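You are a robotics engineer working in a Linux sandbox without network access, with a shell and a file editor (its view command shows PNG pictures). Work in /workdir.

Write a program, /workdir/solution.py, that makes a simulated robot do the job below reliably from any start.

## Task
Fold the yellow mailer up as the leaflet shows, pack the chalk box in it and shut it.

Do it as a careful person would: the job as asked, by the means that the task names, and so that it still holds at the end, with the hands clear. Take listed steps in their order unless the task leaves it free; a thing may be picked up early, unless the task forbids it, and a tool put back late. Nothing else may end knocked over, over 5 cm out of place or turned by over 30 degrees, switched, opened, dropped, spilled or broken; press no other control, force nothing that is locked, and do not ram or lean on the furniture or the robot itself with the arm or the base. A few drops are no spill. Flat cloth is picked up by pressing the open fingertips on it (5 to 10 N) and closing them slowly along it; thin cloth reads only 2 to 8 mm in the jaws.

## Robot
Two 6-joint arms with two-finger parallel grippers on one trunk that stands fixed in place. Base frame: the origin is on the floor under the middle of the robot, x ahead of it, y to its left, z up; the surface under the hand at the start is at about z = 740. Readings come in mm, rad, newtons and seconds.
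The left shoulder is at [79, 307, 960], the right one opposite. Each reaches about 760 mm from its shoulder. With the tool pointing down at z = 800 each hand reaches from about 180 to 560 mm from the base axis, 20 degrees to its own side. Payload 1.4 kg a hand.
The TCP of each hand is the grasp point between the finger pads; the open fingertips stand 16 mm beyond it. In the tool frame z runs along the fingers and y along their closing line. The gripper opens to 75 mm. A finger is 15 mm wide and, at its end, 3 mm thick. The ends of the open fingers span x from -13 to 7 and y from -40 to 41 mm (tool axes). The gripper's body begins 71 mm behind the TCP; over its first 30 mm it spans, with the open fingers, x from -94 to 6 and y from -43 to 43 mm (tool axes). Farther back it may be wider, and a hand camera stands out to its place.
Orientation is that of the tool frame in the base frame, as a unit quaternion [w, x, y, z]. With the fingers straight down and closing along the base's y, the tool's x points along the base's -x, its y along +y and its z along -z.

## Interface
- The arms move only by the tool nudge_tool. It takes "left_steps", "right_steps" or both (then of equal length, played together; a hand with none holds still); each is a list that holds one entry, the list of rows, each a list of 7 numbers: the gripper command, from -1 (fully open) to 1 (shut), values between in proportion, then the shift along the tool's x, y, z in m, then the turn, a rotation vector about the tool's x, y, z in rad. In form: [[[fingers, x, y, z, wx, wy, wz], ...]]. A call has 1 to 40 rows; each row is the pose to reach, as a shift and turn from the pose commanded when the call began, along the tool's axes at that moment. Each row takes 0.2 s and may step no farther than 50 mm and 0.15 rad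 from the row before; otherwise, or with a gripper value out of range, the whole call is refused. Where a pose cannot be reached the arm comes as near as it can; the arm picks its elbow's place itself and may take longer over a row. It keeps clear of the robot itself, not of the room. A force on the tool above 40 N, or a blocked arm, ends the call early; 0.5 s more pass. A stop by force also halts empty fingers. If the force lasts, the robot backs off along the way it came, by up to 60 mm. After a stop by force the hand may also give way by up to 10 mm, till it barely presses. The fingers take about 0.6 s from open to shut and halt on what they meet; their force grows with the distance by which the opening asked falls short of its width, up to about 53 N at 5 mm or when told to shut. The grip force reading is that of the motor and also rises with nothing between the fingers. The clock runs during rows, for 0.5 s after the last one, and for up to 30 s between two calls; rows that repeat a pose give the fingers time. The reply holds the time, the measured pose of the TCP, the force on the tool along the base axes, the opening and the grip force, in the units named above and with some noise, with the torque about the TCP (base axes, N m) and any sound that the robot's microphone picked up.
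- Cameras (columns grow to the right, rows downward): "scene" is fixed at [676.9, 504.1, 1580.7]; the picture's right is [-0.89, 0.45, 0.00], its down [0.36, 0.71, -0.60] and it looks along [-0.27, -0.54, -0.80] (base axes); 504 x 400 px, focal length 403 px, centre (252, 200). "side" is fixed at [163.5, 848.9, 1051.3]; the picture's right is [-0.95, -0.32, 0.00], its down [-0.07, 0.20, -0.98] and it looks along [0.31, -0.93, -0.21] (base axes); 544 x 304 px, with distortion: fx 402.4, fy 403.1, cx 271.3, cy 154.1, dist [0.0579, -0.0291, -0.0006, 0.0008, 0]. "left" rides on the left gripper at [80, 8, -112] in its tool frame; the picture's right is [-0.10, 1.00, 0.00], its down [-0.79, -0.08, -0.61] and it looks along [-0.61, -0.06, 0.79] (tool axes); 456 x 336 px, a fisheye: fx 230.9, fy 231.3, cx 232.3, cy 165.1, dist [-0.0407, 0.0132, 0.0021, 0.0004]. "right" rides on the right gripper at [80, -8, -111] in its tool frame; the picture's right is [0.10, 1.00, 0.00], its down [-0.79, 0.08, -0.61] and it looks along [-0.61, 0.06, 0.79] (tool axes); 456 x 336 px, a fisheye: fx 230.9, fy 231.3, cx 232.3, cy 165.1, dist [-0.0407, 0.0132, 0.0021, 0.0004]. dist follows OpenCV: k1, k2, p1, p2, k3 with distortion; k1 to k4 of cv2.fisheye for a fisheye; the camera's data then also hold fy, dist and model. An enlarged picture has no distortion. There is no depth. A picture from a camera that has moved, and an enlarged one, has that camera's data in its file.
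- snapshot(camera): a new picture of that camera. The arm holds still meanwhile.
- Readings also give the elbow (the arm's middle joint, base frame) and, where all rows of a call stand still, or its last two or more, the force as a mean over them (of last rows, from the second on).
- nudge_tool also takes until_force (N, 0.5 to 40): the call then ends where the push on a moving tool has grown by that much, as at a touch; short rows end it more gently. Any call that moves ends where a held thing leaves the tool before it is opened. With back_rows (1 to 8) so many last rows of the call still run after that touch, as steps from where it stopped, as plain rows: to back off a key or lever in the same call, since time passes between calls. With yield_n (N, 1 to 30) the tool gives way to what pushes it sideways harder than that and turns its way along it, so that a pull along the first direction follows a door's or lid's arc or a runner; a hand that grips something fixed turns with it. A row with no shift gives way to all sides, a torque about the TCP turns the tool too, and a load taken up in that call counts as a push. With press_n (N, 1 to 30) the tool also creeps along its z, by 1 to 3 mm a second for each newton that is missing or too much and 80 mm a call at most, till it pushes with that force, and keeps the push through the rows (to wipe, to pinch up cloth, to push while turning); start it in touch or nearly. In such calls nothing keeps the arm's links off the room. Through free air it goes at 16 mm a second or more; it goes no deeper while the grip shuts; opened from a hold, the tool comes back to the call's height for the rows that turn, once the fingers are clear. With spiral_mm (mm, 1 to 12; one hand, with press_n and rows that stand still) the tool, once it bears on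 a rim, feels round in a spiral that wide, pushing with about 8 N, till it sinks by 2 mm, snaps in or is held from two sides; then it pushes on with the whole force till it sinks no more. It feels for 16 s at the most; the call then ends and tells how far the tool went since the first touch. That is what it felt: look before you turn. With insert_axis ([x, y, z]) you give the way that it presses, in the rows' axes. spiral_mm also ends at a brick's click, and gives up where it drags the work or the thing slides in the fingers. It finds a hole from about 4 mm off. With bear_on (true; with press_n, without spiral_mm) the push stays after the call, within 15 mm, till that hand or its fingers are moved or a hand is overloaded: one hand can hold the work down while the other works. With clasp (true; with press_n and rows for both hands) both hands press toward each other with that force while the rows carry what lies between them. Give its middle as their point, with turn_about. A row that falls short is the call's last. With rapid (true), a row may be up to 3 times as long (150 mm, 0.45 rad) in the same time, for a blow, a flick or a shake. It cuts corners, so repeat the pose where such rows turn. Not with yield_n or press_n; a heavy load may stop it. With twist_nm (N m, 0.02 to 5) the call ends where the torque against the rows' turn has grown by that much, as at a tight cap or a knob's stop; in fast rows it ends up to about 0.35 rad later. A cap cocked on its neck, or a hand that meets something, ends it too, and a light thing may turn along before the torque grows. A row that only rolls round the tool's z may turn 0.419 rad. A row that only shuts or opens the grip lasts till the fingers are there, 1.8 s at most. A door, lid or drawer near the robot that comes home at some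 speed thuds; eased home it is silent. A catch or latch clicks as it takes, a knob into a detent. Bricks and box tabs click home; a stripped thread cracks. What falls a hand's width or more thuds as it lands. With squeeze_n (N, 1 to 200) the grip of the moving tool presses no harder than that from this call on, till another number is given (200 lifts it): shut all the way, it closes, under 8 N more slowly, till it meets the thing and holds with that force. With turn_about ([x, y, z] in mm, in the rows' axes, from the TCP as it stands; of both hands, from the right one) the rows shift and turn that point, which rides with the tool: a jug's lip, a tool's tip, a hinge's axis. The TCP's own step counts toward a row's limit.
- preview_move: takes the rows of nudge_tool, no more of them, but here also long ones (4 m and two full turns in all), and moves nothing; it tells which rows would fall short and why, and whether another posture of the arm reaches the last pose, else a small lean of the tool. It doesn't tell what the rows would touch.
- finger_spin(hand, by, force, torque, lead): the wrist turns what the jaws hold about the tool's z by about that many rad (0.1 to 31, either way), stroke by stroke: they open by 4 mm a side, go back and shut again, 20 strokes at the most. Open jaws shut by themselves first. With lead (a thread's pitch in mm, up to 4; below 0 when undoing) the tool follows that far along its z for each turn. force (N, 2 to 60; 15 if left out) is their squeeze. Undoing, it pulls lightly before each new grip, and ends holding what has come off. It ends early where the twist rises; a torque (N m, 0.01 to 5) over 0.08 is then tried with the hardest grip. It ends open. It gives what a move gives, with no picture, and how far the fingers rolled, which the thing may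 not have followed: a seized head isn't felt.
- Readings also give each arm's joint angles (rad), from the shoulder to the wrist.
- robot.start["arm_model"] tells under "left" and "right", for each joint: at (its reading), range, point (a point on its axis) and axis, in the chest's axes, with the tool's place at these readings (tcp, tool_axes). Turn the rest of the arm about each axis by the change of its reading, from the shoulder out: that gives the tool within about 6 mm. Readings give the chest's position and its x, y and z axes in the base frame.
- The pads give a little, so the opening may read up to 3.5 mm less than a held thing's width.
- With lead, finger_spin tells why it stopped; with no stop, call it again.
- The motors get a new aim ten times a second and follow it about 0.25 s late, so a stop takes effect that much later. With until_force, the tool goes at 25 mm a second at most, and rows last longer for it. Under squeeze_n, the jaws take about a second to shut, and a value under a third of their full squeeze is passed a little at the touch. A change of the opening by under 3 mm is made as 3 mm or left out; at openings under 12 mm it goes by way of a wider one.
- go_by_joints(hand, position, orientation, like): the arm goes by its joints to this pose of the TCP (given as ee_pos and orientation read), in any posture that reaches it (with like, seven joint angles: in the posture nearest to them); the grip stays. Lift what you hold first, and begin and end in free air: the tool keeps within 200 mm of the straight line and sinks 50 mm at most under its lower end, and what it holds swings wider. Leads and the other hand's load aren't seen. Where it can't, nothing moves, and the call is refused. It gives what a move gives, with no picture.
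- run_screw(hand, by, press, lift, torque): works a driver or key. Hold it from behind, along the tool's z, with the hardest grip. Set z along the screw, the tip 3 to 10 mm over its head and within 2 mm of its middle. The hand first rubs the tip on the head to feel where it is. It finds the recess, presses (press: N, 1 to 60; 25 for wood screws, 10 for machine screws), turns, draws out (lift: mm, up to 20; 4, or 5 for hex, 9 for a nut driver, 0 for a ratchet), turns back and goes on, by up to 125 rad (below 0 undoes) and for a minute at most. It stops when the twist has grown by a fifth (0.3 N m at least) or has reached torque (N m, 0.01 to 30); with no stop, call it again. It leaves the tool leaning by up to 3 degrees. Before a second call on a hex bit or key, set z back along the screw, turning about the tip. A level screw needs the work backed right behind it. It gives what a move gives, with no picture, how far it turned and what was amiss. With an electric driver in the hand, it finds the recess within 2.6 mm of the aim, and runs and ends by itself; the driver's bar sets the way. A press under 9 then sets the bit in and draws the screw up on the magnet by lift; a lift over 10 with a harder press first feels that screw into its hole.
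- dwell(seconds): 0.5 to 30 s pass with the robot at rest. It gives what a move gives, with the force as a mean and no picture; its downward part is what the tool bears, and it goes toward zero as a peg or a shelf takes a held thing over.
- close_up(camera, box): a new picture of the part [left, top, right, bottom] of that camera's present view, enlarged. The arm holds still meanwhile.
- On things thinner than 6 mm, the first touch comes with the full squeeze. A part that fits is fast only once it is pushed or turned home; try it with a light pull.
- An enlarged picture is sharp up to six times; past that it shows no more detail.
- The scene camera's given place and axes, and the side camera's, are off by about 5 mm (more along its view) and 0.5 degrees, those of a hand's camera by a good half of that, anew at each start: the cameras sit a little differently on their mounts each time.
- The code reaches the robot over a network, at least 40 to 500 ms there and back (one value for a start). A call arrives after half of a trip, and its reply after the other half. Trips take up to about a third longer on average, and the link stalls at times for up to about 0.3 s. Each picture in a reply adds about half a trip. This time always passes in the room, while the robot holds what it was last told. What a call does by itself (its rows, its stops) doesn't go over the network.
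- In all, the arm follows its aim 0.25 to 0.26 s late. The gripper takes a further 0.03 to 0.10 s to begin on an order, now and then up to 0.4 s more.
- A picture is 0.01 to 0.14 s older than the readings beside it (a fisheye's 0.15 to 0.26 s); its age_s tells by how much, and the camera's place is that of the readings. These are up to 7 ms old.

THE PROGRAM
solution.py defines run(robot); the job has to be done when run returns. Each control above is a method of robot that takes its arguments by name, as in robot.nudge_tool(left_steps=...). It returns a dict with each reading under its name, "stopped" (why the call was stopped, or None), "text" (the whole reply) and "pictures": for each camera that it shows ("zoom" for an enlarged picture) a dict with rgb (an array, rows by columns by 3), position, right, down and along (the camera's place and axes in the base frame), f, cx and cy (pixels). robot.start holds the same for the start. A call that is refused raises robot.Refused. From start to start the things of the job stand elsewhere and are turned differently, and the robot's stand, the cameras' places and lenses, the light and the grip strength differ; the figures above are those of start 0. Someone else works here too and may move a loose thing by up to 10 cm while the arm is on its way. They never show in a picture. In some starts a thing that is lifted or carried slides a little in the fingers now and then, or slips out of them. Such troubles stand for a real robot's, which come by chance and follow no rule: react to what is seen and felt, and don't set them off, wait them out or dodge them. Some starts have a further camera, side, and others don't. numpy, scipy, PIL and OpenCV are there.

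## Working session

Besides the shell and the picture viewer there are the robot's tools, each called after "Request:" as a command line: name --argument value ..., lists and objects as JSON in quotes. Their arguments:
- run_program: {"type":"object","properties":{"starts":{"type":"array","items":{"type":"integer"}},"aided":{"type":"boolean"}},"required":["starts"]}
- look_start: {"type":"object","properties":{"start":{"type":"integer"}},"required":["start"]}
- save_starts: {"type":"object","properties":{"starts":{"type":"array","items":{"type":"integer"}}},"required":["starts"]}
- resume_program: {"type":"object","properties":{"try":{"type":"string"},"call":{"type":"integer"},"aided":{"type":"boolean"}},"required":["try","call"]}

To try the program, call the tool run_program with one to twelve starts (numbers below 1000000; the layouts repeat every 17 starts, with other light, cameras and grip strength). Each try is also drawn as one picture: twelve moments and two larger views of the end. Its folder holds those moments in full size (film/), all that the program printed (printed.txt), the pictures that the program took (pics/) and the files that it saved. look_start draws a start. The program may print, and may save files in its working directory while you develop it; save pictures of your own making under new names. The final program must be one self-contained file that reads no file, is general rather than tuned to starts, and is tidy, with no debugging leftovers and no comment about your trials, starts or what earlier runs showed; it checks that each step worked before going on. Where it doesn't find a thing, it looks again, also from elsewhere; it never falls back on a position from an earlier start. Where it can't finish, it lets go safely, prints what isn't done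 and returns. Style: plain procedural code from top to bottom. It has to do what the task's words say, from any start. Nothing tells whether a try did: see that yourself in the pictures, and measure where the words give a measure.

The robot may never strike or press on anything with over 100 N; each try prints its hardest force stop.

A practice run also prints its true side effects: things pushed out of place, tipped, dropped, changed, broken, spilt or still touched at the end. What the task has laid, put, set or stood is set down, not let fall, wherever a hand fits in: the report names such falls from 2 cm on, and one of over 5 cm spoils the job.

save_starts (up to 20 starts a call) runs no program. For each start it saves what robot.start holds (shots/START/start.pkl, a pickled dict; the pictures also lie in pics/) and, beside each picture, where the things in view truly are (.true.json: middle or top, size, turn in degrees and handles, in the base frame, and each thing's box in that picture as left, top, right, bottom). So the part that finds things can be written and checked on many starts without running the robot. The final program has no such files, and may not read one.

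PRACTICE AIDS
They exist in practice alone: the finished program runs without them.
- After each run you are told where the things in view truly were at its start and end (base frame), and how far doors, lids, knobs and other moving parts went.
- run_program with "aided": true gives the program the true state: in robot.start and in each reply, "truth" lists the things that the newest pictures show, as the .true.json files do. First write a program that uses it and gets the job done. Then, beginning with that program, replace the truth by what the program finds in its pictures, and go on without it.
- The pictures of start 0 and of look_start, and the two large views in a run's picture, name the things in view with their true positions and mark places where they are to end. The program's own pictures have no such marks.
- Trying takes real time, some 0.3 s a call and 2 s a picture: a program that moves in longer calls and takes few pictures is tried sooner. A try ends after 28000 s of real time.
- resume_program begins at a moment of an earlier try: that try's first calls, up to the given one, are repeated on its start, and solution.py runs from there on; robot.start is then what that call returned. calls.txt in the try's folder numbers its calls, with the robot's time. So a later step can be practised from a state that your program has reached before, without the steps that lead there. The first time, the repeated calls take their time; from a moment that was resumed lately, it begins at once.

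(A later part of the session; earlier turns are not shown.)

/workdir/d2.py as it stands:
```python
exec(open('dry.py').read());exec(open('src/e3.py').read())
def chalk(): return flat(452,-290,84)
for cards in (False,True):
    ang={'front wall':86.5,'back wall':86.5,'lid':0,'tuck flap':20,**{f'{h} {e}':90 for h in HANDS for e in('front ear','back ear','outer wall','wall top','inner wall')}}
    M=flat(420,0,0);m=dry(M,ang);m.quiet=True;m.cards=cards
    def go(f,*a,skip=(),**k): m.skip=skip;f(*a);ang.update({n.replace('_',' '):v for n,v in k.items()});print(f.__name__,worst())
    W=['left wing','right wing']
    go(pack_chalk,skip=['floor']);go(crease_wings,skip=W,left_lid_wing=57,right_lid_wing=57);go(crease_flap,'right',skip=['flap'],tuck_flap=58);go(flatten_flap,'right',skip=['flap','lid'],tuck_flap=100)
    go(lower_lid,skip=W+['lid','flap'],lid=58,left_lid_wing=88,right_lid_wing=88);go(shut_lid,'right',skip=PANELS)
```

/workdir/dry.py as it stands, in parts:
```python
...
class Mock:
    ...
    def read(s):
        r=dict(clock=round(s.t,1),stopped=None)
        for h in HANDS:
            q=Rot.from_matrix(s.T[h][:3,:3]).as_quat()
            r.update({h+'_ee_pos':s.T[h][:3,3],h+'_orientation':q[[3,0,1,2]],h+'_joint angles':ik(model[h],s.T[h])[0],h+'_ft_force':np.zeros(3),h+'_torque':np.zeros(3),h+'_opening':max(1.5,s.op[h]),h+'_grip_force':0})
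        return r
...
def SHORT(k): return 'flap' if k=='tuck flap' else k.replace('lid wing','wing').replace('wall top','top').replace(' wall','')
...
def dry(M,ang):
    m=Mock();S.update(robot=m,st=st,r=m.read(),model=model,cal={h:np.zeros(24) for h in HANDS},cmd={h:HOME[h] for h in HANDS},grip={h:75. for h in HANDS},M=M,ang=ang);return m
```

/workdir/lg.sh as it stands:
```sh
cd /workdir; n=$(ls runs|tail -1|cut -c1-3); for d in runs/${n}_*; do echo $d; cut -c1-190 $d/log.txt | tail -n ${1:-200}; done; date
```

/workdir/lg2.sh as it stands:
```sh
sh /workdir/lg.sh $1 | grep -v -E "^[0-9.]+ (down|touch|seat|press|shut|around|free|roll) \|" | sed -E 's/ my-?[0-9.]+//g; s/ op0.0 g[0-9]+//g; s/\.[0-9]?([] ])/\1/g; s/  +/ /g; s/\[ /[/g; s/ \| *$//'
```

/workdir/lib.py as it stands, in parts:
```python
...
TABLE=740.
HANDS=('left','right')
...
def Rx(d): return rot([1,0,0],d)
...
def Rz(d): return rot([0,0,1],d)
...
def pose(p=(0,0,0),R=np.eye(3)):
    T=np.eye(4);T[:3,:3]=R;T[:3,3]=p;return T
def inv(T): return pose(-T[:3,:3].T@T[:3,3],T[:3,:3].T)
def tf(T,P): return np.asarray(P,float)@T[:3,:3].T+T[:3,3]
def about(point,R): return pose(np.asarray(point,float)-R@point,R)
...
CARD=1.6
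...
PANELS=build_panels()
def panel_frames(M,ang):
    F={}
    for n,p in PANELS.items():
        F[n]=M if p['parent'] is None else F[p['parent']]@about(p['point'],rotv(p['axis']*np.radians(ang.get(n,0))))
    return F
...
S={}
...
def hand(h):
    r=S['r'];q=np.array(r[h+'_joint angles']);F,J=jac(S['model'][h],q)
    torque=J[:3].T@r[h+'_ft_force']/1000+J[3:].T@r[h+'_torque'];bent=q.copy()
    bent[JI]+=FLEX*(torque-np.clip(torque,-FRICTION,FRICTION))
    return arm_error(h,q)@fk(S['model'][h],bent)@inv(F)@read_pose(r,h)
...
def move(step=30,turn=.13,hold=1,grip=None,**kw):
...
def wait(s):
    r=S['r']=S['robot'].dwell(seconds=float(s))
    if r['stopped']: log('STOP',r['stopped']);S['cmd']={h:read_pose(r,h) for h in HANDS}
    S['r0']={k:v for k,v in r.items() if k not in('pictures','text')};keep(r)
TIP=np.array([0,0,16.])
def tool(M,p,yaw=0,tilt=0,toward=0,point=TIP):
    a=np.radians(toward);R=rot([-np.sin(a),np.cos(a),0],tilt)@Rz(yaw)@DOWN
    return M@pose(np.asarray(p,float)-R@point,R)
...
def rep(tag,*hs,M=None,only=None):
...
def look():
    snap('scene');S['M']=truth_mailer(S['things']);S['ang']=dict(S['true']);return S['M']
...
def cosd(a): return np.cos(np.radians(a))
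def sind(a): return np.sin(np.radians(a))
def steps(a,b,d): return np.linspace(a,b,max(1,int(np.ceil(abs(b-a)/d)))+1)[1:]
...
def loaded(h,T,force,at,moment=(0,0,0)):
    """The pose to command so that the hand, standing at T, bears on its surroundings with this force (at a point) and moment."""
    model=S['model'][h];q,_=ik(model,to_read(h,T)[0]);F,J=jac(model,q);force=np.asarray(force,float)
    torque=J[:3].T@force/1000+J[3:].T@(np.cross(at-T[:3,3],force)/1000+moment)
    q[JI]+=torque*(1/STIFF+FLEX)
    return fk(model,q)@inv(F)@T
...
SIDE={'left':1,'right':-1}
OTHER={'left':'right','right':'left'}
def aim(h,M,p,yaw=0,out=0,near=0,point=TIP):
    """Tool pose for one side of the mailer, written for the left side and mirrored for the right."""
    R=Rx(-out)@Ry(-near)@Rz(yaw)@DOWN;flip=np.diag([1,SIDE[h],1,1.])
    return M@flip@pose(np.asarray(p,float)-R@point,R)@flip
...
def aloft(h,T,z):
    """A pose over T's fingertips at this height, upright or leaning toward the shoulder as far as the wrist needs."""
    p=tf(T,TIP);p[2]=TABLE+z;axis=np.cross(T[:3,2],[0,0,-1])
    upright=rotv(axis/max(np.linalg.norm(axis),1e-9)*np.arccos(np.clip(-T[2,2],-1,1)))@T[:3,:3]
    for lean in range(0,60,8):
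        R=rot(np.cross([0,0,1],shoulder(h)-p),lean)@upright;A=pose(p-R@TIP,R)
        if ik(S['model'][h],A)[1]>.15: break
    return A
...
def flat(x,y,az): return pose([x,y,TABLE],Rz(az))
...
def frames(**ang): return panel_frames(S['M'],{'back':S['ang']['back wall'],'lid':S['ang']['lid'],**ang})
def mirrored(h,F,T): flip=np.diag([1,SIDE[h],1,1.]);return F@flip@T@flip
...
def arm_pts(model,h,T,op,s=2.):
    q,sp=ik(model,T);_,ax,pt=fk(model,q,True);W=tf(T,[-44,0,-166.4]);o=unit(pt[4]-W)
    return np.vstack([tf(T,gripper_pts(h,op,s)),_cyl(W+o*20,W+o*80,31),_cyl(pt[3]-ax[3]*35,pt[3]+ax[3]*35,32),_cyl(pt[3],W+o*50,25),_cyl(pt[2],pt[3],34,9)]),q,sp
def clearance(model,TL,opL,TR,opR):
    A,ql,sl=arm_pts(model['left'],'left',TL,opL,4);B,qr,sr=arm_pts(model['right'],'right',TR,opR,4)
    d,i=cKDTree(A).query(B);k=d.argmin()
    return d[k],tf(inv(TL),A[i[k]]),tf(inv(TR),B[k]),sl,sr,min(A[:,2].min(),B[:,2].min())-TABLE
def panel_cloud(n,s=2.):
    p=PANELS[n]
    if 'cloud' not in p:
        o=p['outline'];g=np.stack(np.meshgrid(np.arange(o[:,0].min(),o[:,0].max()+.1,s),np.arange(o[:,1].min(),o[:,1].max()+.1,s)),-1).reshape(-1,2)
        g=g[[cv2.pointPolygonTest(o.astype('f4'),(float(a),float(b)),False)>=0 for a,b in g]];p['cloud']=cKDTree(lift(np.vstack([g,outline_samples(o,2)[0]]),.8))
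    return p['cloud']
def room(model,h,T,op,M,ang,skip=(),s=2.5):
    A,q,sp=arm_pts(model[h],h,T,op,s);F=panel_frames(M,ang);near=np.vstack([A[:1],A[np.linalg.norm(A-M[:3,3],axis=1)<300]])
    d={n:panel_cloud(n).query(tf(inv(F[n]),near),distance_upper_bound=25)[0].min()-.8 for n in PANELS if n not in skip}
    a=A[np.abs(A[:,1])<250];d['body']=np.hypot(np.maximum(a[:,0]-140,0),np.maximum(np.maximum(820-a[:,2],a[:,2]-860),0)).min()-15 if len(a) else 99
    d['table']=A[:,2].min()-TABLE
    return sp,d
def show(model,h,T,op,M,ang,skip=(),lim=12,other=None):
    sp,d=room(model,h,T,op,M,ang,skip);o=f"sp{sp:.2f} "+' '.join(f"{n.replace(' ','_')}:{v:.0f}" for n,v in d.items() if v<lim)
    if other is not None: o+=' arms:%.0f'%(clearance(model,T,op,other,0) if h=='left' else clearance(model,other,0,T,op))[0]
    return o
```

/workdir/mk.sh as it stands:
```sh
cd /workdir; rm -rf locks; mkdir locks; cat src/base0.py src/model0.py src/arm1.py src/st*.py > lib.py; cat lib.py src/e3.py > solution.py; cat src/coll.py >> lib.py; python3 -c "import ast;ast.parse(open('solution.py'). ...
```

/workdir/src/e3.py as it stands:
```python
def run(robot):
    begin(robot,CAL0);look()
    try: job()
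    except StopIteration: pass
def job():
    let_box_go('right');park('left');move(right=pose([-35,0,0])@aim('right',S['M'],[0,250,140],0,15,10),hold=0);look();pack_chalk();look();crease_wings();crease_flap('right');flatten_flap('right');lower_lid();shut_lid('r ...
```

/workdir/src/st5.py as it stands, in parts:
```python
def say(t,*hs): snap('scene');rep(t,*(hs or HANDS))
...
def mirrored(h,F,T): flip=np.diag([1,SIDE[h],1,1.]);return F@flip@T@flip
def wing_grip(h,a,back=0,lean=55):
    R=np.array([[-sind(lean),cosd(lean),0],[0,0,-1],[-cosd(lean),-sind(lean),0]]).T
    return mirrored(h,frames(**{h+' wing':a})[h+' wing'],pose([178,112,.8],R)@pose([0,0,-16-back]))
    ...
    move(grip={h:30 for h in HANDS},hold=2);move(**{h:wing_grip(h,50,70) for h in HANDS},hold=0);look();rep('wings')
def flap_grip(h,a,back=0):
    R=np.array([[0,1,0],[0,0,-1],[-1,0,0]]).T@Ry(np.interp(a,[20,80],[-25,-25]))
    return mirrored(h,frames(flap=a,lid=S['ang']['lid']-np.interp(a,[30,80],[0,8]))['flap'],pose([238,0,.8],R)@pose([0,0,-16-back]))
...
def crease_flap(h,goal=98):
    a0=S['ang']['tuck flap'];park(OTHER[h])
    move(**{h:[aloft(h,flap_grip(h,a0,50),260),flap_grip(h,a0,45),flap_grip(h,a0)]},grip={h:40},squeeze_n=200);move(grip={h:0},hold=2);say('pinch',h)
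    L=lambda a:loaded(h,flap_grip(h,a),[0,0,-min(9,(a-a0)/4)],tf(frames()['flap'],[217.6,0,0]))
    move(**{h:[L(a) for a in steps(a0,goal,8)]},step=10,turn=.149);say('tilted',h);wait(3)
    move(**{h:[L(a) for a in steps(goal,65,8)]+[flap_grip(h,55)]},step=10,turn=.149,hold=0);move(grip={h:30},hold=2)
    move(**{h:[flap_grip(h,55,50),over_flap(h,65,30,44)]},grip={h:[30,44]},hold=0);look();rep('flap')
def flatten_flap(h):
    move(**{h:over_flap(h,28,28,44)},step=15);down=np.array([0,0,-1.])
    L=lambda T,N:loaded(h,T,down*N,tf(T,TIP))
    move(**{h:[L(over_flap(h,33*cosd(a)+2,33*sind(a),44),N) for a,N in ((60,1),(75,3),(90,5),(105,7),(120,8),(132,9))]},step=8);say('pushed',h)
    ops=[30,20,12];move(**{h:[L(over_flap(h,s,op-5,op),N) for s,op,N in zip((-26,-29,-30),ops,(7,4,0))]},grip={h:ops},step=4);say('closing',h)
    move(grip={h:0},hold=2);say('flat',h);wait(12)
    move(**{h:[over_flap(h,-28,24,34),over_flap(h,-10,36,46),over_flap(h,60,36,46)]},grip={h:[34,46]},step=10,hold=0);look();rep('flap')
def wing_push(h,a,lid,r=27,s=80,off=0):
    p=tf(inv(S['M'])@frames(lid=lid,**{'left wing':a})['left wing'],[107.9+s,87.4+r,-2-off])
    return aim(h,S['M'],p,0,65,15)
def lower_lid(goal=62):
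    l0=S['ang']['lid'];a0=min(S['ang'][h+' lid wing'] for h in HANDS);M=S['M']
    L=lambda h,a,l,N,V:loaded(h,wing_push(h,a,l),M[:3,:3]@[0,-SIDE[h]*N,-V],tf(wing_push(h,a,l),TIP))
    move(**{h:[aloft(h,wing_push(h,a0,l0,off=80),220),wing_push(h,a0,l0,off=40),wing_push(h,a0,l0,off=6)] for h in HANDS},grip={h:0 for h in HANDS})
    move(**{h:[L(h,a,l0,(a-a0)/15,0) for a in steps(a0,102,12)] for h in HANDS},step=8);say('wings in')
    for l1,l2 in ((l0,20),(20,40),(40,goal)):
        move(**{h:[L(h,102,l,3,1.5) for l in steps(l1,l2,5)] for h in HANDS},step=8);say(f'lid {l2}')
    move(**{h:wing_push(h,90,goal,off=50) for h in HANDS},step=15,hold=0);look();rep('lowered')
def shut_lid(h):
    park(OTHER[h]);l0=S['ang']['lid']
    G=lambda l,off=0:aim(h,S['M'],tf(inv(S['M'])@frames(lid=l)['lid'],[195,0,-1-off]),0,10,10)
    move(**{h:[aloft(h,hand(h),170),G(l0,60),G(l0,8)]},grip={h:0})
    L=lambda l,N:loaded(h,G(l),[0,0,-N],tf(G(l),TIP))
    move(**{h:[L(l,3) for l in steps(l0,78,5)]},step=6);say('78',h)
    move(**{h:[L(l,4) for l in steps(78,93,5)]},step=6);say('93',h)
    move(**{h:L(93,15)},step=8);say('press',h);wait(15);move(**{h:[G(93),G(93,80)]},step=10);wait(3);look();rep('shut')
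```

```bash
cd /workdir && cat > d3.py <<'E'
exec(open('dry.py').read())
ang={'front wall':86.5,'back wall':86.5,'lid':0,'tuck flap':20,**{f'{h} {e}':90 for h in HANDS for e in('front ear','back ear','outer wall','wall top','inner wall')}}
m=dry(flat(420,0,0),ang);h='right';A={SHORT(k):v for k,v in ang.items()};M=S['M']
G=lambda F,z:tool(F,[0,0,z],0,15,180);B=M@pose([3,0,CARD],Rz(90));P=lambda z:G(B@pose([0,max(0,z-50)*.3,z])@about([0,26,0],Rx(-9)),7)
for z in (0,25,50,62,85,110,130):
    T=P(z);pts=arm_pts(model[h],h,T,60,3)[0];F=panel_frames(M,A)['flap'];d=panel_cloud('flap').query(tf(inv(F),pts))[0];k=d.argmin();print(z,d[k],tf(inv(T),pts[k]),tf(inv(M),pts[k]),T[:3,2])
E
python3 d3.py
```

```text
0 2.138548983480476 [ -75.2  -79.  -154.4] [ 50.9  28.5 206.7] [ 0.2  0.3 -1. ]
25 15.387313142906127 [ -87.2  -68.4 -137.9] [ 42.4  44.4 217.4] [ 0.2  0.3 -1. ]
50 21.89248377750401 [-100.  -54.  -72.] [ 37.6  73.8 180.5] [ 0.2  0.3 -1. ]
62 21.935746654701887 [-100.  -54.  -72.] [ 34.   73.8 192.5] [ 0.2  0.3 -1. ]
85 23.962893275859475 [-74.8 -54.  -65. ] [ 29.2  51.3 202.4] [ 0.2  0.3 -1. ]
110 27.47285835497139 [ -4.1 -54.  -58. ] [ 25.6 -15.2 202.7] [ 0.2  0.3 -1. ]
130 34.20082425941781 [  5.5 -52.  -50. ] [ 19.2 -22.4 212.3] [ 0.2  0.3 -1. ]
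```

Request:
resume_program --try "runs/047_start0" --call 360 --aided true

```text
start 0: the program ran to its end; ended at 749 s after 70 calls; force stops 0; side effects: none; picture: runs/048_start0/film.png
truly, at the start (base frame, mm): yellow mailer middle [360.0, -37.0, 741.0], turned -73.0 degrees; chalk box middle [449.0, -312.0, 752.0], turned -96.0 degrees; yellow mailer inside top [363.0, -36.0, 742.0], turned -73.0 degrees; yellow mailer right front ear middle [318.0, -173.0, 741.0], turned to -0.0 degrees (shut 90.0, open 0.0); bed knob middle [284.0, 565.0, 753.0], turned 90.0 degrees; yellow mailer right inner wall middle [413.0, -207.0, 741.0], turned to 0.0 degrees (shut 90.0, open 0.0); yellow mailer right wall top middle [404.0, -180.0, 741.0], turned to 0.0 degrees (shut 90.0, open 0.0); yellow mailer right outer wall middle [396.0, -153.0, 741.0], turned to 0.0 degrees (shut 90.0, open 0.0); bed knob middle [324.0, 615.0, 753.0], turned 90.0 degrees; yellow mailer front wall middle [282.0, -61.0, 741.0], turned to 0.0 degrees (shut 90.0, open 0.0); tennis ball middle [537.0, 387.0, 773.0], turned 82.0 degrees; yellow mailer right back ear middle [471.0, -125.0, 741.0], turned to 0.0 degrees (shut 90.0, open 0.0); crown board middle [474.0, 575.0, 744.0], turned -89.0 degrees; shelf divider middle [314.0, 690.0, 767.0], turned -85.0 degrees; yellow mailer back wall middle [438.0, -12.0, 741.0], turned to -0.0 degrees (shut 90.0, open 0.0); yellow mailer left inner wall middle [307.0, 133.0, 741.0], turned to 0.0 degrees (shut 90.0, open 0.0)
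truly, at the end (base frame, mm): yellow mailer middle [240.0, 9.0, 741.0], turned -123.0 degrees; chalk box middle [258.0, 6.0, 754.0], turned -122.0 degrees; yellow mailer inside top [243.0, 7.0, 742.0], turned -123.0 degrees; yellow mailer lid middle [281.0, -18.0, 848.0], turned to 3.7 degrees (shut 90.0, open 0.0); yellow mailer tuck flap middle [259.0, -4.0, 894.0], turned to 104.3 degrees (shut 90.0, open 0.0); yellow mailer left lid wing middle [324.0, 73.0, 849.0], turned to 49.0 degrees (shut 90.0, open 0.0); yellow mailer back wall middle [286.0, -21.0, 767.0], turned to 91.4 degrees (shut 90.0, open 0.0); yellow mailer right lid wing middle [214.0, -94.0, 849.0], turned to 48.5 degrees (shut 90.0, open 0.0); yellow mailer left wall top middle [291.0, 87.0, 793.0], turned to 88.2 degrees (shut 90.0, open 0.0); yellow mailer right wall top middle [188.0, -69.0, 793.0], turned to 83.1 degrees (shut 90.0, open 0.0); yellow mailer left back ear middle [317.0, 70.0, 765.0], turned to 89.5 degrees (shut 90.0, open 0.0); yellow mailer right back ear middle [214.0, -86.0, 765.0], turned to 89.5 degrees (shut 90.0, open 0.0); yellow mailer left inner wall middle [289.0, 85.0, 768.0], turned to 91.0 degrees (shut 90.0, open 0.0); yellow mailer right inner wall middle [190.0, -67.0, 768.0], turned to 96.1 degrees (shut 90.0, open 0.0); yellow mailer left outer wall middle [292.0, 89.0, 767.0], turned to 89.5 degrees (shut 90.0, open 0.0); yellow mailer right outer wall middle [187.0, -71.0, 767.0], turned to 89.5 degrees (shut 90.0, open 0.0)
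truly, parts that move: yellow mailer right front ear turns from 90 (shut) to 0 (open) degrees: -0 at the start, -0 to 98.6 on the way, 89.5 at the end; yellow mailer right inner wall turns from 90 (shut) to 0 (open) degrees: 0 at the start, 0 to 108.3 on the way, 96.1 at the end; yellow mailer right wall top turns from 90 (shut) to 0 (open) degrees: 0 at the start, 0 to 87.3 on the way, 83.1 at the end; yellow mailer right outer wall turns from 90 (shut) to 0 (open) degrees: 0 at the start, 0 to 91.6 on the way, 89.5 at the end; yellow mailer front wall turns from 90 (shut) to 0 (open) degrees: 0 at the start, 0 to 87.5 on the way, 87.5 at the end; yellow mailer right back ear turns from 90 (shut) to 0 (open) degrees: 0 at the start, 0 to 96.9 on the way, 89.5 at the end; yellow mailer back wall turns from 90 (shut) to 0 (open) degrees: -0 at the start, -0 to 91.5 on the way, 91.4 at the end; yellow mailer left inner wall turns from 90 (shut) to 0 (open) degrees: 0 at the start, 0 to 107 on the way, 91 at the end
```

```bash
cd /workdir && sh lg2.sh
```

```text
runs/048_start0
resumed /workdir/runs/047_start0/hist.pkl
607 grip | R[25 -294 4] p0 F[1 0 -1] op52 g16
616 set | R[8 6 21] p-9 F[4 3 -1] op52 g16 | | M[-0 0] 0 t3
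626 pinch | L[63 113 124 ] p6 F[-2 -1 -1] op1 g53 | R[61 -116 112] p6 F[-2 0 1] op1 g53 | l=-3 flap=23 | M[-2 0] -0 t0
629 rolled | L[41 87 126] p-50 F[-1 1 0] op1 g53 | R[35 -88 116] p-48 F[0 -1 0] op1 g53 | llw=88 rlw=87 | M[2 -1 ] -1 t0
639 wings | llw=48 l=-1 rlw=49
646 pinch | R[60 -2 169] p-16 F[-2 -1 0] op1 g53 | flap=20
651 tilted | R[59 -0 161] p-85 F[0 1 11] op1 g53 | flap=91 | M[-2 -1] 2 t2
663 flap | flap=50
669 pushed | R[39 -18 97] p10 F[-3 0 3] op44 g1 | bw=91 l=10 rlw=48 flap=138 | M[10 -5] 3 t0
673 closing | R[58 -7 110] p6 F[0 -1 -2] op11 g1 | l=-2 flap=168 | M[1 8 ] -0 t3
674 flat | R[59 -6 112] p6 F[-2 -1 -1] op7 g32 | l=-4 flap=172 | M[-1 8] -0 t4
690 flap | bw=89 fw=87 l=1 flap=104
698 wings in | L[25 79 136] p-31 F[0 1 0] | R[18 -77 123 ] p-26 F[3 -1 0] | llw=49 l=4 rlw=49 | M[-38 -3] -4 t0
700 lid 20 | L[1 82 115] p-31 F[0 1 -1] | R[-8 -80 103] p-25 F[2 -1 0] | l=6 | M[-58 -6] -8 t0
702 lid 40 | L[-17 81 96] p-31 F[1 1 0] | R[-27 -82 85] p-25 F[1 1 0] | llw=51 | M[-77 -12] -11 t0
704 lid 62 | L[-29 82 67 ] p-31 F[0 1 0] | R[-36 -83 60] p-27 F[1 0 2] | bw=91 llw=49 l=5 | M[-86 -13] -12 t0
706 lowered
721 78 | R[-34 -5 77] p-8 F[2 -1 14] | l=10 | M[-81 22] -32 t0
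723 93 | R[-45 -19 31] p-7 F[0 1 0] | l=5 | M[-101 31] -34 t0
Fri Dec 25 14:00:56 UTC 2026
```

```bash
cd /workdir
cat > d3.py <<'E'
exec(open('dry.py').read())
ang={'front wall':86.5,'back wall':86.5,'lid':0,'tuck flap':20,**{f'{h} {e}':90 for h in HANDS for e in('front ear','back ear','outer wall','wall top','inner wall')}}
m=dry(flat(420,0,0),ang)
def wg(side,a,lean,fl,s,r):
    R=np.array([[-sind(lean),cosd(lean),0],[0,0,-1],[-cosd(lean),-sind(lean),0]]).T@Rz(fl)
    return mirrored(side,frames(**{side+' wing':a})[side+' wing'],pose([s,87.4+r,.8],R)@pose([0,0,-16]))
for h in HANDS:
 for fl in (0,180):
  for lean in (10,25,40,55,70,85):
    o=[]
    for a in (0,25,50,75,100,125,140,155):
        A={SHORT(k):v for k,v in ang.items()};A.update({'left wing':a,'right wing':48})
        sp,d=room(model,h,wg('left',a,lean,fl,182 if lean<50 else 176,27 if lean<50 else 22),1.6,S['M'],A,['left wing'],4);k=min(d,key=d.get)
        o.append(f"{max(sp,-1):5.2f}/{min(d[k],25):2.0f}{k[0] if d[k]<5 else ' '}")
    print(h[0],fl,lean,' '.join(o))
E
python3 d3.py
```

```text
l 0 10  0.22/ 1f  0.33/ 0f  0.38/-0f  0.39/-0f  0.34/-0f  0.24/-0f  0.16/-0f  0.07/-0f
l 0 25  0.41/ 6   0.69/-0f  0.84/ 1f  0.84/ 0f  0.71/-0f  0.44/-0f  0.23/-0f -0.04/-0f
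l 0 40  0.56/21   1.02/18   1.13/12   1.12/ 5f  1.06/-0f  0.61/-0f  0.25/ 0f -1.00/-0f
l 0 55  0.58/18   0.82/18   0.82/18   0.82/18   0.89/10   0.64/-0f  0.23/-0f -1.00/-1f
l 0 70  0.32/19   0.63/19   0.58/19   0.57/19   0.70/18   0.38/14   0.04/ 0f -1.00/-0f
l 0 85  0.06/21   0.35/21   0.10/21   0.12/21   0.41/20   0.12/ 5f -0.70/ 0f -1.00/-0l
l 180 10  0.24/21  -0.26/21  -0.78/21  -0.84/21  -0.31/11   0.18/ 0f  0.22/-0f  0.01/-0f
l 180 25  0.31/21  -0.22/21  -0.78/21  -0.82/21  -0.26/20   0.26/ 5   0.27/-0f -0.19/-0f
l 180 40  0.38/22  -0.22/22  -0.80/22  -0.82/22  -0.26/21   0.33/16   0.27/ 2f -1.00/-1f
l 180 55  0.42/18  -0.32/18  -0.86/18  -0.86/18  -0.33/17   0.36/13   0.25/ 9  -1.00/-1r
l 180 70  0.31/20  -0.54/20  -0.95/19  -0.92/ 8  -0.51/ 7   0.36/ 7   0.05/ 8  -1.00/-0l
l 180 85  0.05/21  -0.94/21  -1.00/21  -1.00/-0l -0.85/-0f  0.11/-0f -1.00/-0r -1.00/-0f
r 0 10 -1.00/ 1f -1.00/ 0f -1.00/-0f -1.00/-0f -1.00/-0f -1.00/-0f -1.00/-0f -1.00/-0f
r 0 25 -1.00/ 6  -1.00/-0f -1.00/ 1f -1.00/ 0f  0.31/-0f  0.54/-0f  0.54/-0f  0.45/-0f
r 0 40 -1.00/21  -1.00/18  -1.00/12   0.30/ 5f  0.91/-0f  1.12/-0f  1.13/ 0f  1.03/-0f
r 0 55 -1.00/18  -1.00/18  -1.00/18   0.70/18   1.00/10   1.27/-0f  1.27/-0f  1.09/-1f
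r 0 70 -1.00/19  -1.00/19  -1.00/19   0.45/19   0.84/18   0.89/14   0.88/ 0f  0.97/-0f
r 0 85 -1.00/21  -1.00/21  -1.00/21   0.23/21   0.57/20   0.35/-0f  0.33/ 0f  0.39/-0l
r 180 10 -1.00/21  -1.00/21  -1.00/21  -1.00/21  -0.42/11  -0.94/ 0f -0.92/-0f -0.60/-0f
r 180 25 -1.00/21  -1.00/21  -1.00/21   0.12/21  -0.40/20  -0.92/ 5  -0.93/-0f -0.61/-0f
r 180 40 -1.00/22  -1.00/22  -1.00/22   0.15/22  -0.41/21  -0.92/16  -0.95/ 2f -0.65/-1f
r 180 55 -1.00/18  -1.00/18  -1.00/18   0.12/18  -0.50/17  -0.94/13  -0.99/ 9  -0.74/-0f
r 180 70 -1.00/20  -1.00/20  -1.00/19  -0.00/ 8  -0.66/ 7  -0.97/ 7  -1.00/ 8  -0.88/-0l
r 180 85 -1.00/21  -1.00/21  -1.00/21  -0.48/-0l -0.91/-0f -1.00/-0f -1.00/ 1f -1.00/ 1l
```

```bash
cd /workdir && python3 - <<'E'
s=open('src/st5.py').read()
a=s.index("def wing_grip");b=s.index("def flap_grip")
s=s[:a]+'''def wing_grip(h,a,back=0,lean=68):
    R=np.array([[-sind(lean),cosd(lean),0],[0,0,-1],[-cosd(lean),-sind(lean),0]]).T
    return mirrored(h,frames(**{h+' wing':a})[h+' wing'],pose([170,110,.8],R)@pose([0,0,-16-back]))
def crease_wings(goal=122):
    move(**{h:[aloft(h,wing_grip(h,0,90),200),wing_grip(h,0,60),wing_grip(h,0)] for h in HANDS},grip={h:40 for h in HANDS},squeeze_n=200)
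    move(grip={h:0 for h in HANDS},hold=2);say('pinch');now={h:0 for h in HANDS}
    for goals,pause in (((goal,20),4),((55,20),0),((55,goal),4),((62,62),0)):
        T=steps(0,1,8/max(abs(g-now[h]) for h,g in zip(HANDS,goals)))
        move(**{h:[wing_grip(h,now[h]+t*(g-now[h])) for t in T] for h,g in zip(HANDS,goals)},step=10,turn=.149,hold=0);now=dict(zip(HANDS,goals))
        if pause: say('rolled');wait(pause)
    move(grip={h:30 for h in HANDS},hold=2);move(**{h:wing_grip(h,62,70) for h in HANDS},hold=0);look();rep('wings')
def over_wing(h,w,n,op,lean=68):
    R=np.array([[-sind(lean),cosd(lean),0],[0,0,-1],[-cosd(lean),-sind(lean),0]]).T
    return mirrored(h,frames()['lid'],pose([162,87.4+w,n-op/2],R)@pose([0,0,-16]))
def flatten_wings():
    both=lambda f:{h:f(h) for h in HANDS};M=S['M']
    L=lambda h,w,n,op,N:loaded(h,over_wing(h,w,n,op),M[:3,:3]@[0,-SIDE[h]*N,0],tf(over_wing(h,w,n,op),TIP))
    move(**both(lambda h:[over_wing(h,60,32,46),over_wing(h,24,32,46)]),grip=both(lambda h:46),step=15);say('near')
    move(**both(lambda h:[L(h,33*cosd(a)+2,33*sind(a),46,N) for a,N in ((75,.5),(90,2),(105,3),(120,3.5),(130,4))]),step=8);say('pushed')
    ops=[32,22,13];move(**both(lambda h:[L(h,w,op-5,op,N) for w,op,N in zip((-26,-29,-30),ops,(3,2,0))]),grip=both(lambda h:ops),step=4);say('closing')
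    move(grip=both(lambda h:0),hold=2);say('flat')
    move(**both(lambda h:[over_wing(h,-28,24,34),over_wing(h,-10,36,46),over_wing(h,60,36,46)]),grip=both(lambda h:[34,46]),step=10,hold=0);look();rep('wings')
'''+s[b:]
a=s.index("def wing_push");b=s.index("def shut_lid")
s=s[:a]+'''def tuck_flap(h='right'):
    M=S['M'];o=OTHER[h];f0=S['ang']['tuck flap'];l0=S['ang']['lid']
    def G(l,f,off=0):
        F=inv(M)@frames(lid=l,flap=f)['flap'];p=tf(F,[217.6+27,-8,-3-off])
        return aim(h,M,p,0,np.interp(l,[0,60],[35,20]),np.interp(l+f,[50,170],[15,45]))
    def L(l,f):
        F=frames(lid=l,flap=f);moment=min(.25,.0065*max(0,f-f0));push=F['flap'][:3,2]*moment/.027
        p=tf(F['flap'],[217.6+27,0,0]);arm=p-tf(F['lid'],[107.9,0,0]);axis=-M[:3,1];along=F['flap'][:3,0]
        rest=(min(.25,.007*(l-l0))*1000-np.cross(arm,push)@axis)/(np.cross(arm,along)@axis)
        return loaded(h,G(l,f),push+along*rest,p)
    fence=lambda u,z:aim(o,M,[u,5,z],0,55,-6)
    move(**{h:[aloft(h,hand(h),250),G(l0,f0,45),G(l0,f0,8)]},grip={h:0},squeeze_n=200)
    move(**{h:[L(l0+(f-f0)*.25,f) for f in steps(f0,105,10)]},step=8);say('flap in',h)
    move(**{h:[L(l,105) for l in steps(l0+14,34,5)]},step=10);say('34',h)
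    move(**{o:[aloft(o,pose(M[:3,:3]@[25,90*SIDE[o],0])@fence(75,60),130),fence(85,50),fence(72,14),fence(64,12)]},grip={o:0})
    for l1,l2 in ((34,55),(55,66),(66,73),(73,80)):
        move(**{h:[L(l,106) for l in steps(l1,l2,4)]},step=6);say(f'lid {l2}')
    move(**{h:[G(80,85),G(80,85,35)]},step=8);say('free')
    move(**{o:[fence(85,50),aloft(o,pose(M[:3,:3]@[25,90*SIDE[o],0])@fence(75,60),130)]},hold=0);look();rep('tucked')
'''+s[b:]
s=s.replace("""    move(**{h:[L(l,3) for l in steps(l0,78,5)]},step=6);say('78',h)
    move(**{h:[L(l,4) for l in steps(78,93,5)]},step=6);say('93',h)
""","""    move(**{h:[L(l,5) for l in steps(l0,93,5)]},step=6);say('93',h)
""").replace("[aloft(h,hand(h),170),G(l0,60),G(l0,8)]","[aloft(h,hand(h),140),G(l0,50),G(l0,8)]")
open('src/st5.py','w').write(s)
s=open('src/e3.py').read()
s=s.replace("crease_wings();crease_flap('right');flatten_flap('right');lower_lid();shut_lid('right')","crease_wings();flatten_wings();crease_flap('right');tuck_flap();shut_lid('right')")
open('src/e3.py','w').write(s)
s=open('d2.py').read()
a=s.index("    go(pack_chalk")
s=s[:a]+'''    go(pack_chalk,skip=['floor']);go(crease_wings,skip=W,left_lid_wing=68,right_lid_wing=68);go(flatten_wings,skip=W+['lid'],left_lid_wing=95,right_lid_wing=95);go(crease_flap,'right',skip=['flap'],tuck_flap=52)
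    go(tuck_flap,skip=W+['flap','lid'],lid=78);go(shut_lid,'right',skip=PANELS)
'''
open('d2.py','w').write(s)
E
sh mk.sh; python3 d2.py
```

```text
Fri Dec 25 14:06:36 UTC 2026
pack_chalk 
crease_wings arms=24@crease_wings:481
flatten_wings 
crease_flap 
tuck_flap r:body=0@tuck_flap:532 l:far=-9@tuck_flap:529
shut_lid r:body=6@shut_lid:537
pack_chalk r:front=6@pack_chalk:470 r:back=21@pack_chalk:470 r:lid=17@pack_chalk:470 r:flap=1@pack_chalk:470 r:table=5@pack_chalk:470
crease_wings l:lid=15@crease_wings:481 l:flap=15@crease_wings:481 r:lid=15@crease_wings:481 r:flap=14@crease_wings:477
flatten_wings l:flap=0@flatten_wings:493 r:flap=-0@flatten_wings:492
crease_flap r:front=2@crease_flap:505 r:back=23@crease_flap:505 r:lid=11@crease_flap:506 r:right top=24@crease_flap:505 r:right inner=24@crease_flap:505 r:right wing=15@crease_flap:503
tuck_flap r:front=2@tuck_flap:532 r:body=0@tuck_flap:532 l:floor=9@tuck_flap:529 l:back=1@tuck_flap:529 l:left back ear=8@tuck_flap:529 l:left outer=10@tuck_flap:529 l:left top=15@tuck_flap:529 l:left inner=14@tuck_flap:529 l:table=10@tuck_flap:529
shut_lid r:body=5@shut_lid:537 r:table=7@shut_lid:540
```

```bash
cd /workdir && python3 - <<'E'
s=open('src/st5.py').read()
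s=s.replace("def over_wing(h,w,n,op,lean=68)","def over_wing(h,w,n,op,lean=76)").replace("pose([162,87.4+w","pose([156,87.4+w")
s=s.replace("np.interp(l,[0,60],[35,20]),np.interp(l+f,[50,170],[15,45])","np.interp(l,[0,60],[35,30]),np.interp(l+f,[50,170],[15,36])")
s=s.replace("fence=lambda u,z:aim(o,M,[u,5,z],0,55,-6)","fence=lambda u,z:aim(o,M,[u,5,z],-80,32,-4)")
s=s.replace("fence(85,50),fence(72,14),fence(64,12)","fence(82,70),fence(76,24),fence(65,22)").replace("[fence(85,50),","[fence(82,70),").replace("@[25,90*SIDE[o],0])@fence(75,60),130)","@[10,90*SIDE[o],0])@fence(75,60),130)")
open('src/st5.py','w').write(s)
E
sh mk.sh; python3 d2.py; cat > d3.py <<'E'
exec(open('dry.py').read())
ang={'front wall':86.5,'back wall':86.5,'lid':0,'tuck flap':20}
m=dry(flat(420,0,0),ang)
for lean in (60,68,75):
  print(lean,[[round(clearance(model,wing_grip('left',a,0,lean),2,wing_grip('right',b,0,lean),2)[0]) for a in (0,20,35,45,55)] for b in (110,122)])
E
python3 d3.py
```

```text
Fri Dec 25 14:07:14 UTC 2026
pack_chalk 
crease_wings arms=24@crease_wings:481
flatten_wings 
crease_flap 
tuck_flap r:body=8@tuck_flap:532 arms=29@tuck_flap:529
shut_lid r:body=17@shut_lid:537
pack_chalk r:front=6@pack_chalk:470 r:back=21@pack_chalk:470 r:lid=17@pack_chalk:470 r:flap=1@pack_chalk:470 r:table=5@pack_chalk:470
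crease_wings l:lid=15@crease_wings:481 l:flap=15@crease_wings:481 r:lid=15@crease_wings:481 r:flap=14@crease_wings:477
flatten_wings l:flap=2@flatten_wings:492 r:flap=2@flatten_wings:492
crease_flap r:front=2@crease_flap:505 r:back=23@crease_flap:505 r:lid=11@crease_flap:506 r:right top=24@crease_flap:505 r:right inner=24@crease_flap:505 r:right wing=14@crease_flap:503
tuck_flap r:front=3@tuck_flap:532 r:body=8@tuck_flap:532 l:floor=19@tuck_flap:529 l:back=-0@tuck_flap:529 l:table=19@tuck_flap:529
shut_lid r:body=15@shut_lid:537 r:table=7@shut_lid:540
60 [[111, 92, 79, 71, 63], [71, 52, 38, 31, 23]]
68 [[130, 107, 89, 79, 68], [87, 63, 46, 35, 24]]
75 [[142, 122, 102, 88, 75], [101, 74, 52, 38, 25]]
```

```bash
cd /workdir && sed -i 's/crease_wings(goal=122)/crease_wings(goal=116)/; s/((55,20),0),((55,goal),4)/((50,20),0),((50,goal),4)/; s/fence=lambda u,z:aim(o,M,\[u,5,z\],-80,32,-4)/fence=lambda u,z:aim(o,M,[u,5,z],55,38,0)/; s/\[15,36\]/[15,33]/' src/st5.py && sh mk.sh && python3 d2.py
```

```text
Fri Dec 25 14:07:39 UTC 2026
pack_chalk 
crease_wings arms=51@crease_wings:481
flatten_wings 
crease_flap 
tuck_flap r:body=11@tuck_flap:532 arms=38@tuck_flap:531
shut_lid r:body=24@shut_lid:537
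pack_chalk r:front=6@pack_chalk:470 r:back=21@pack_chalk:470 r:lid=17@pack_chalk:470 r:flap=1@pack_chalk:470 r:table=5@pack_chalk:470
crease_wings l:lid=16@crease_wings:481 l:flap=19@crease_wings:481 r:lid=16@crease_wings:481 r:flap=14@crease_wings:477
flatten_wings l:flap=2@flatten_wings:492 r:flap=2@flatten_wings:492
crease_flap r:front=2@crease_flap:505 r:back=23@crease_flap:505 r:lid=11@crease_flap:506 r:right top=24@crease_flap:505 r:right inner=24@crease_flap:505 r:right wing=14@crease_flap:503
tuck_flap r:front=3@tuck_flap:532 r:body=11@tuck_flap:532 l:floor=19@tuck_flap:529 l:back=-0@tuck_flap:529 l:left back ear=-0@tuck_flap:529 l:left outer=-0@tuck_flap:529 l:left top=0@tuck_flap:529 l:left inner=0@tuck_flap:529 l:table=15@tuck_flap:529
shut_lid r:body=23@shut_lid:537 r:table=7@shut_lid:540
```

```bash
cd /workdir && cat > d3.py <<'E'
exec(open('dry.py').read())
ang={'front wall':86.5,'back wall':86.5,'lid':34,'tuck flap':105,**{f'{h} {e}':90 for h in HANDS for e in('front ear','back ear','outer wall','wall top','inner wall','lid wing')}}
m=dry(flat(420,0,0),ang);M=S['M'];A={SHORT(k):v for k,v in ang.items()}
def G(l,f,off=0,h='right'):
    F=inv(M)@frames(lid=l,flap=f)['flap'];p=tf(F,[217.6+27,-8,-3-off])
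    return aim(h,M,p,0,np.interp(l,[0,60],[35,30]),np.interp(l+f,[50,170],[15,33]))
for yaw in (0,20,40,60):
  for out in (20,35,50):
    T=aim('left',M,[68,10,22],yaw,out,-3);P=arm_pts(model['left'],'left',T,0,4)[0]
    print(yaw,out,show(model,'left',T,0,M,A,[],6),'far',round((600-P[:,0]+(P[:,2]-TABLE)*.3).min()),[round(clearance(model,T,0,G(l,105),0)[0]) for l in (34,55,75)])
E
python3 d3.py
```

```text
0 20 sp0.42 back:4 lid:0 flap:-1 far 28 [40, 55, 57]
0 35 sp0.72 back:4 lid:3 flap:-0 left_wing:0 far 22 [67, 77, 88]
0 50 sp0.70 back:4 lid:4 far 14 [90, 97, 108]
20 20 sp0.49 back:2 lid:1 flap:3 far 26 [18, 31, 29]
20 35 sp0.76 back:1 lid:-0 flap:-1 left_wing:1 far 22 [46, 62, 62]
20 50 sp0.69 back:-0 lid:-0 flap:1 left_back_ear:-0 left_outer:1 left_top:1 left_inner:1 left_wing:-0 far 12 [73, 84, 94]
40 20 sp0.57 back:0 lid:0 far 27 [3, 17, 11]
40 35 sp0.81 back:-0 lid:-0 flap:-0 left_back_ear:5 left_wing:-0 far 22 [35, 50, 44]
40 50 sp0.69 back:-0 lid:0 flap:0 left_back_ear:0 left_outer:0 left_top:-0 left_inner:-0 left_wing:0 table:-7 far 16 [62, 81, 80]
60 20 sp0.61 back:0 lid:-0 left_wing:5 far 40 [6, 15, 13]
60 35 sp0.65 back:-0 lid:-1 left_back_ear:3 left_outer:1 left_top:1 left_inner:3 left_wing:-0 far 33 [32, 46, 39]
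60 50 sp0.66 back:-0 lid:-0 left_back_ear:-0 left_outer:-0 left_top:0 left_inner:-0 left_wing:-0 table:-14 far 26 [61, 79, 76]
```

```bash
cd /workdir && python3 - <<'E'
s=open('src/st5.py').read()
s=s.replace("aim(o,M,[u,5,z],55,38,0)","aim(o,M,[u,10,z],0,52,-2)")
s=s.replace("[aloft(o,pose(M[:3,:3]@[10,90*SIDE[o],0])@fence(75,60),130),fence(82,70),fence(76,24),fence(65,22)]","[aloft(o,side@fence(60,60),130),side@fence(74,50),fence(74,22),fence(63,18)]")
s=s.replace("[fence(82,70),aloft(o,pose(M[:3,:3]@[10,90*SIDE[o],0])@fence(75,60),130)]","[fence(74,22),side@fence(74,50),aloft(o,side@fence(60,60),130)]")
s=s.replace("    fence=lambda","    side=pose(M[:3,:3]@[0,130*SIDE[o],0]);fence=lambda")
open('src/st5.py','w').write(s)
E
sh mk.sh && python3 d2.py | grep tuck
```

```text
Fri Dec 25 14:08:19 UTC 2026
tuck_flap r:body=11@tuck_flap:532 l:far=10@tuck_flap:533
tuck_flap r:front=3@tuck_flap:532 r:body=11@tuck_flap:532 l:floor=15@tuck_flap:529 l:back=-0@tuck_flap:529 l:left back ear=1@tuck_flap:529 l:left outer=3@tuck_flap:529 l:left top=6@tuck_flap:529 l:left inner=6@tuck_flap:529 l:table=16@tuck_flap:529
```

Request:
resume_program --try "runs/047_start0" --call 360 --aided true

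```text
start 0: the program ran to its end; ended at 761 s after 79 calls; force stops 0; side effects: none; picture: runs/049_start0/film.png
truly, at the start (base frame, mm): yellow mailer middle [360.0, -37.0, 741.0], turned -73.0 degrees; chalk box middle [449.0, -312.0, 752.0], turned -96.0 degrees; yellow mailer inside top [363.0, -36.0, 742.0], turned -73.0 degrees; yellow mailer right front ear middle [318.0, -173.0, 741.0], turned to -0.0 degrees (shut 90.0, open 0.0); bed knob middle [284.0, 565.0, 753.0], turned 90.0 degrees; yellow mailer right inner wall middle [413.0, -207.0, 741.0], turned to 0.0 degrees (shut 90.0, open 0.0); yellow mailer right wall top middle [404.0, -180.0, 741.0], turned to 0.0 degrees (shut 90.0, open 0.0); yellow mailer right outer wall middle [396.0, -153.0, 741.0], turned to 0.0 degrees (shut 90.0, open 0.0); bed knob middle [324.0, 615.0, 753.0], turned 90.0 degrees; yellow mailer front wall middle [282.0, -61.0, 741.0], turned to 0.0 degrees (shut 90.0, open 0.0); tennis ball middle [537.0, 387.0, 773.0], turned 82.0 degrees; yellow mailer right back ear middle [471.0, -125.0, 741.0], turned to 0.0 degrees (shut 90.0, open 0.0); crown board middle [474.0, 575.0, 744.0], turned -89.0 degrees; shelf divider middle [314.0, 690.0, 767.0], turned -85.0 degrees; yellow mailer back wall middle [438.0, -12.0, 741.0], turned to -0.0 degrees (shut 90.0, open 0.0); yellow mailer left inner wall middle [307.0, 133.0, 741.0], turned to 0.0 degrees (shut 90.0, open 0.0)
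truly, at the end (base frame, mm): yellow mailer middle [444.0, -97.0, 741.0], turned -138.0 degrees; chalk box middle [457.0, -98.0, 754.0], turned -141.0 degrees; yellow mailer inside top [447.0, -100.0, 742.0], turned -138.0 degrees; yellow mailer tuck flap middle [405.0, -52.0, 851.0], turned to 39.8 degrees (shut 90.0, open 0.0); yellow mailer lid middle [450.0, -103.0, 823.0], turned to 55.2 degrees (shut 90.0, open 0.0); yellow mailer right lid wing middle [370.0, -174.0, 826.0], turned to -6.4 degrees (shut 90.0, open 0.0); yellow mailer front wall middle [407.0, -55.0, 767.0], turned to 90.9 degrees (shut 90.0, open 0.0); yellow mailer left lid wing middle [506.0, -37.0, 808.0], turned to 93.9 degrees (shut 90.0, open 0.0); yellow mailer right inner wall middle [377.0, -157.0, 767.0], turned to 89.2 degrees (shut 90.0, open 0.0); yellow mailer right outer wall middle [373.0, -161.0, 767.0], turned to 89.5 degrees (shut 90.0, open 0.0); yellow mailer back wall middle [481.0, -138.0, 767.0], turned to 91.3 degrees (shut 90.0, open 0.0); yellow mailer left wall top middle [514.0, -34.0, 793.0], turned to 88.2 degrees (shut 90.0, open 0.0); yellow mailer right back ear middle [395.0, -182.0, 765.0], turned to 89.5 degrees (shut 90.0, open 0.0); yellow mailer left front ear middle [493.0, -11.0, 765.0], turned to 89.5 degrees (shut 90.0, open 0.0); yellow mailer left outer wall middle [516.0, -33.0, 767.0], turned to 89.5 degrees (shut 90.0, open 0.0); tennis ball middle [537.0, 387.0, 773.0], turned 82.0 degrees
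truly, parts that move: yellow mailer right front ear turns from 90 (shut) to 0 (open) degrees: -0 at the start, -0 to -0 on the way, -0 at the end; yellow mailer right inner wall turns from 90 (shut) to 0 (open) degrees: 0 at the start, 0 to 96.2 on the way, 89.2 at the end; yellow mailer right wall top turns from 90 (shut) to 0 (open) degrees: 0 at the start, 0 to 90.8 on the way, 90 at the end; yellow mailer right outer wall turns from 90 (shut) to 0 (open) degrees: 0 at the start, 0 to 89.5 on the way, 89.5 at the end; yellow mailer front wall turns from 90 (shut) to 0 (open) degrees: 0 at the start, 0 to 91.5 on the way, 90.9 at the end; yellow mailer right back ear turns from 90 (shut) to 0 (open) degrees: 0 at the start, 0 to 89.5 on the way, 89.5 at the end; yellow mailer back wall turns from 90 (shut) to 0 (open) degrees: -0 at the start, -0 to 91.5 on the way, 91.3 at the end; yellow mailer left inner wall turns from 90 (shut) to 0 (open) degrees: 0 at the start, 0 to 91.6 on the way, 91 at the end
```

```bash
cd /workdir && sh lg2.sh
```

```text
runs/049_start0
resumed /workdir/runs/047_start0/hist.pkl
607 grip | R[20 -294 5 ] p1 F[-7 0 0] op52 g16
616 set | R[9 6 20] p-9 F[2 1 0] op52 g16 | | M[-0 0] 0 t2
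627 pinch | L[63 110 112] p6 F[0 0 -1] op1 g53 | R[60 -115 101] p6 F[2 0 0] op1 g53 | l=-3 flap=23 | M[-3 0] -1 t0
631 rolled | L[42 79 114] p-60 F[-3 4 0] op1 g53 | R[49 -112 102] p-30 F[0 0 0] op1 g53 | llw=117 rlw=18 | M[-3 2] -2 t0
642 rolled | L[46 102 115] p-57 F[0 0 -1] op1 g53 | R[38 -75 104] p-58 F[-2 -4 1] op1 g53 | llw=50 rlw=116
651 wings | llw=62 l=-1 rlw=62
655 near | L[55 111 98 ] p4 F[3 2 -1] op46 g0 | R[48 -117 86] p6 F[6 -2 -3] op46 g0
658 pushed | L[56 57 107] p13 F[-2 0 0] op46 g0 | R[48 -62 95] p13 F[2 -1 0] op46 g0 | llw=81 rlw=67 | M[2 -35] -0 t0
661 closing | L[59 56 101] p6 F[1 2 0] op10 g0 | R[57 -61 93] p7 F[0 -1 1] op32 g53 | bw=89 llw=166 l=-2 rlw=1 | M[-5 -0] -6 t0
662 flat | L[53 55 102] p11 F[-5 1 0] op4 g53 | R[59 -64 93] p5 F[1 0 1] op32 g53 | llw=172 rlw=10 | M[-7 -8] -2 t0
665 wings | llw=94 l=-1 rlw=21
674 pinch | R[51 -2 168] p-18 F[1 1 0] op1 g53 | l=1 flap=18
679 tilted | R[51 -1 162] p-88 F[0 1 12] op1 g53 | flap=89 | M[-1 -1] 1 t2
691 flap | l=-1 flap=50
KEY heard click, click
700 flap in | R[-6 -28 97] p-22 F[1 0 2] | bw=92 fw=89 l=65 riw=89 rlw=-6 rwt=91 | M[32 -22] 4 t0
702 34 | R[-22 -31 85] p-29 F[-1 -3 0] | l=69 rlw=-10 | M[32 -22] 5 t0
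710 lid 55 | L[64 13 13] p3 F[3 1 -2] | R[-21 -22 79] p-38 F[0 -1 1] | l=61 rlw=-4 flap=58 | M[31 -90 ] -39 t0
712 lid 66 | L[64 12 13] p3 F[2 1 -2] | R[-16 -15 73] p-43 F[-1 -1 2] | flap=64 | M[31 -90] -39 t0
713 lid 73 | L[64 12 14] p3 F[3 0 0] | R[-10 -10 71] p-45 F[-1 0 1] | flap=66 | M[32 -91 ] -39 t0
715 lid 80 | L[64 12 14] p3 F[2 1 -2] | R[-3 -4 68] p-47 F[0 0 2] | l=57 flap=63 | M[34 -96 ] -41 t0
NOTE right ["ow 13 (row 13: the arm would meet the robot's body; short by 9 mm and 0 rad)"]
721 tucked | rlw=8
734 93 | R[-28 -14 55] p-11 F[2 -1 11] | fw=91 l=87 rlw=-25 flap=38 | M[-4 -0] -1 t0
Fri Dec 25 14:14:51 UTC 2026
```

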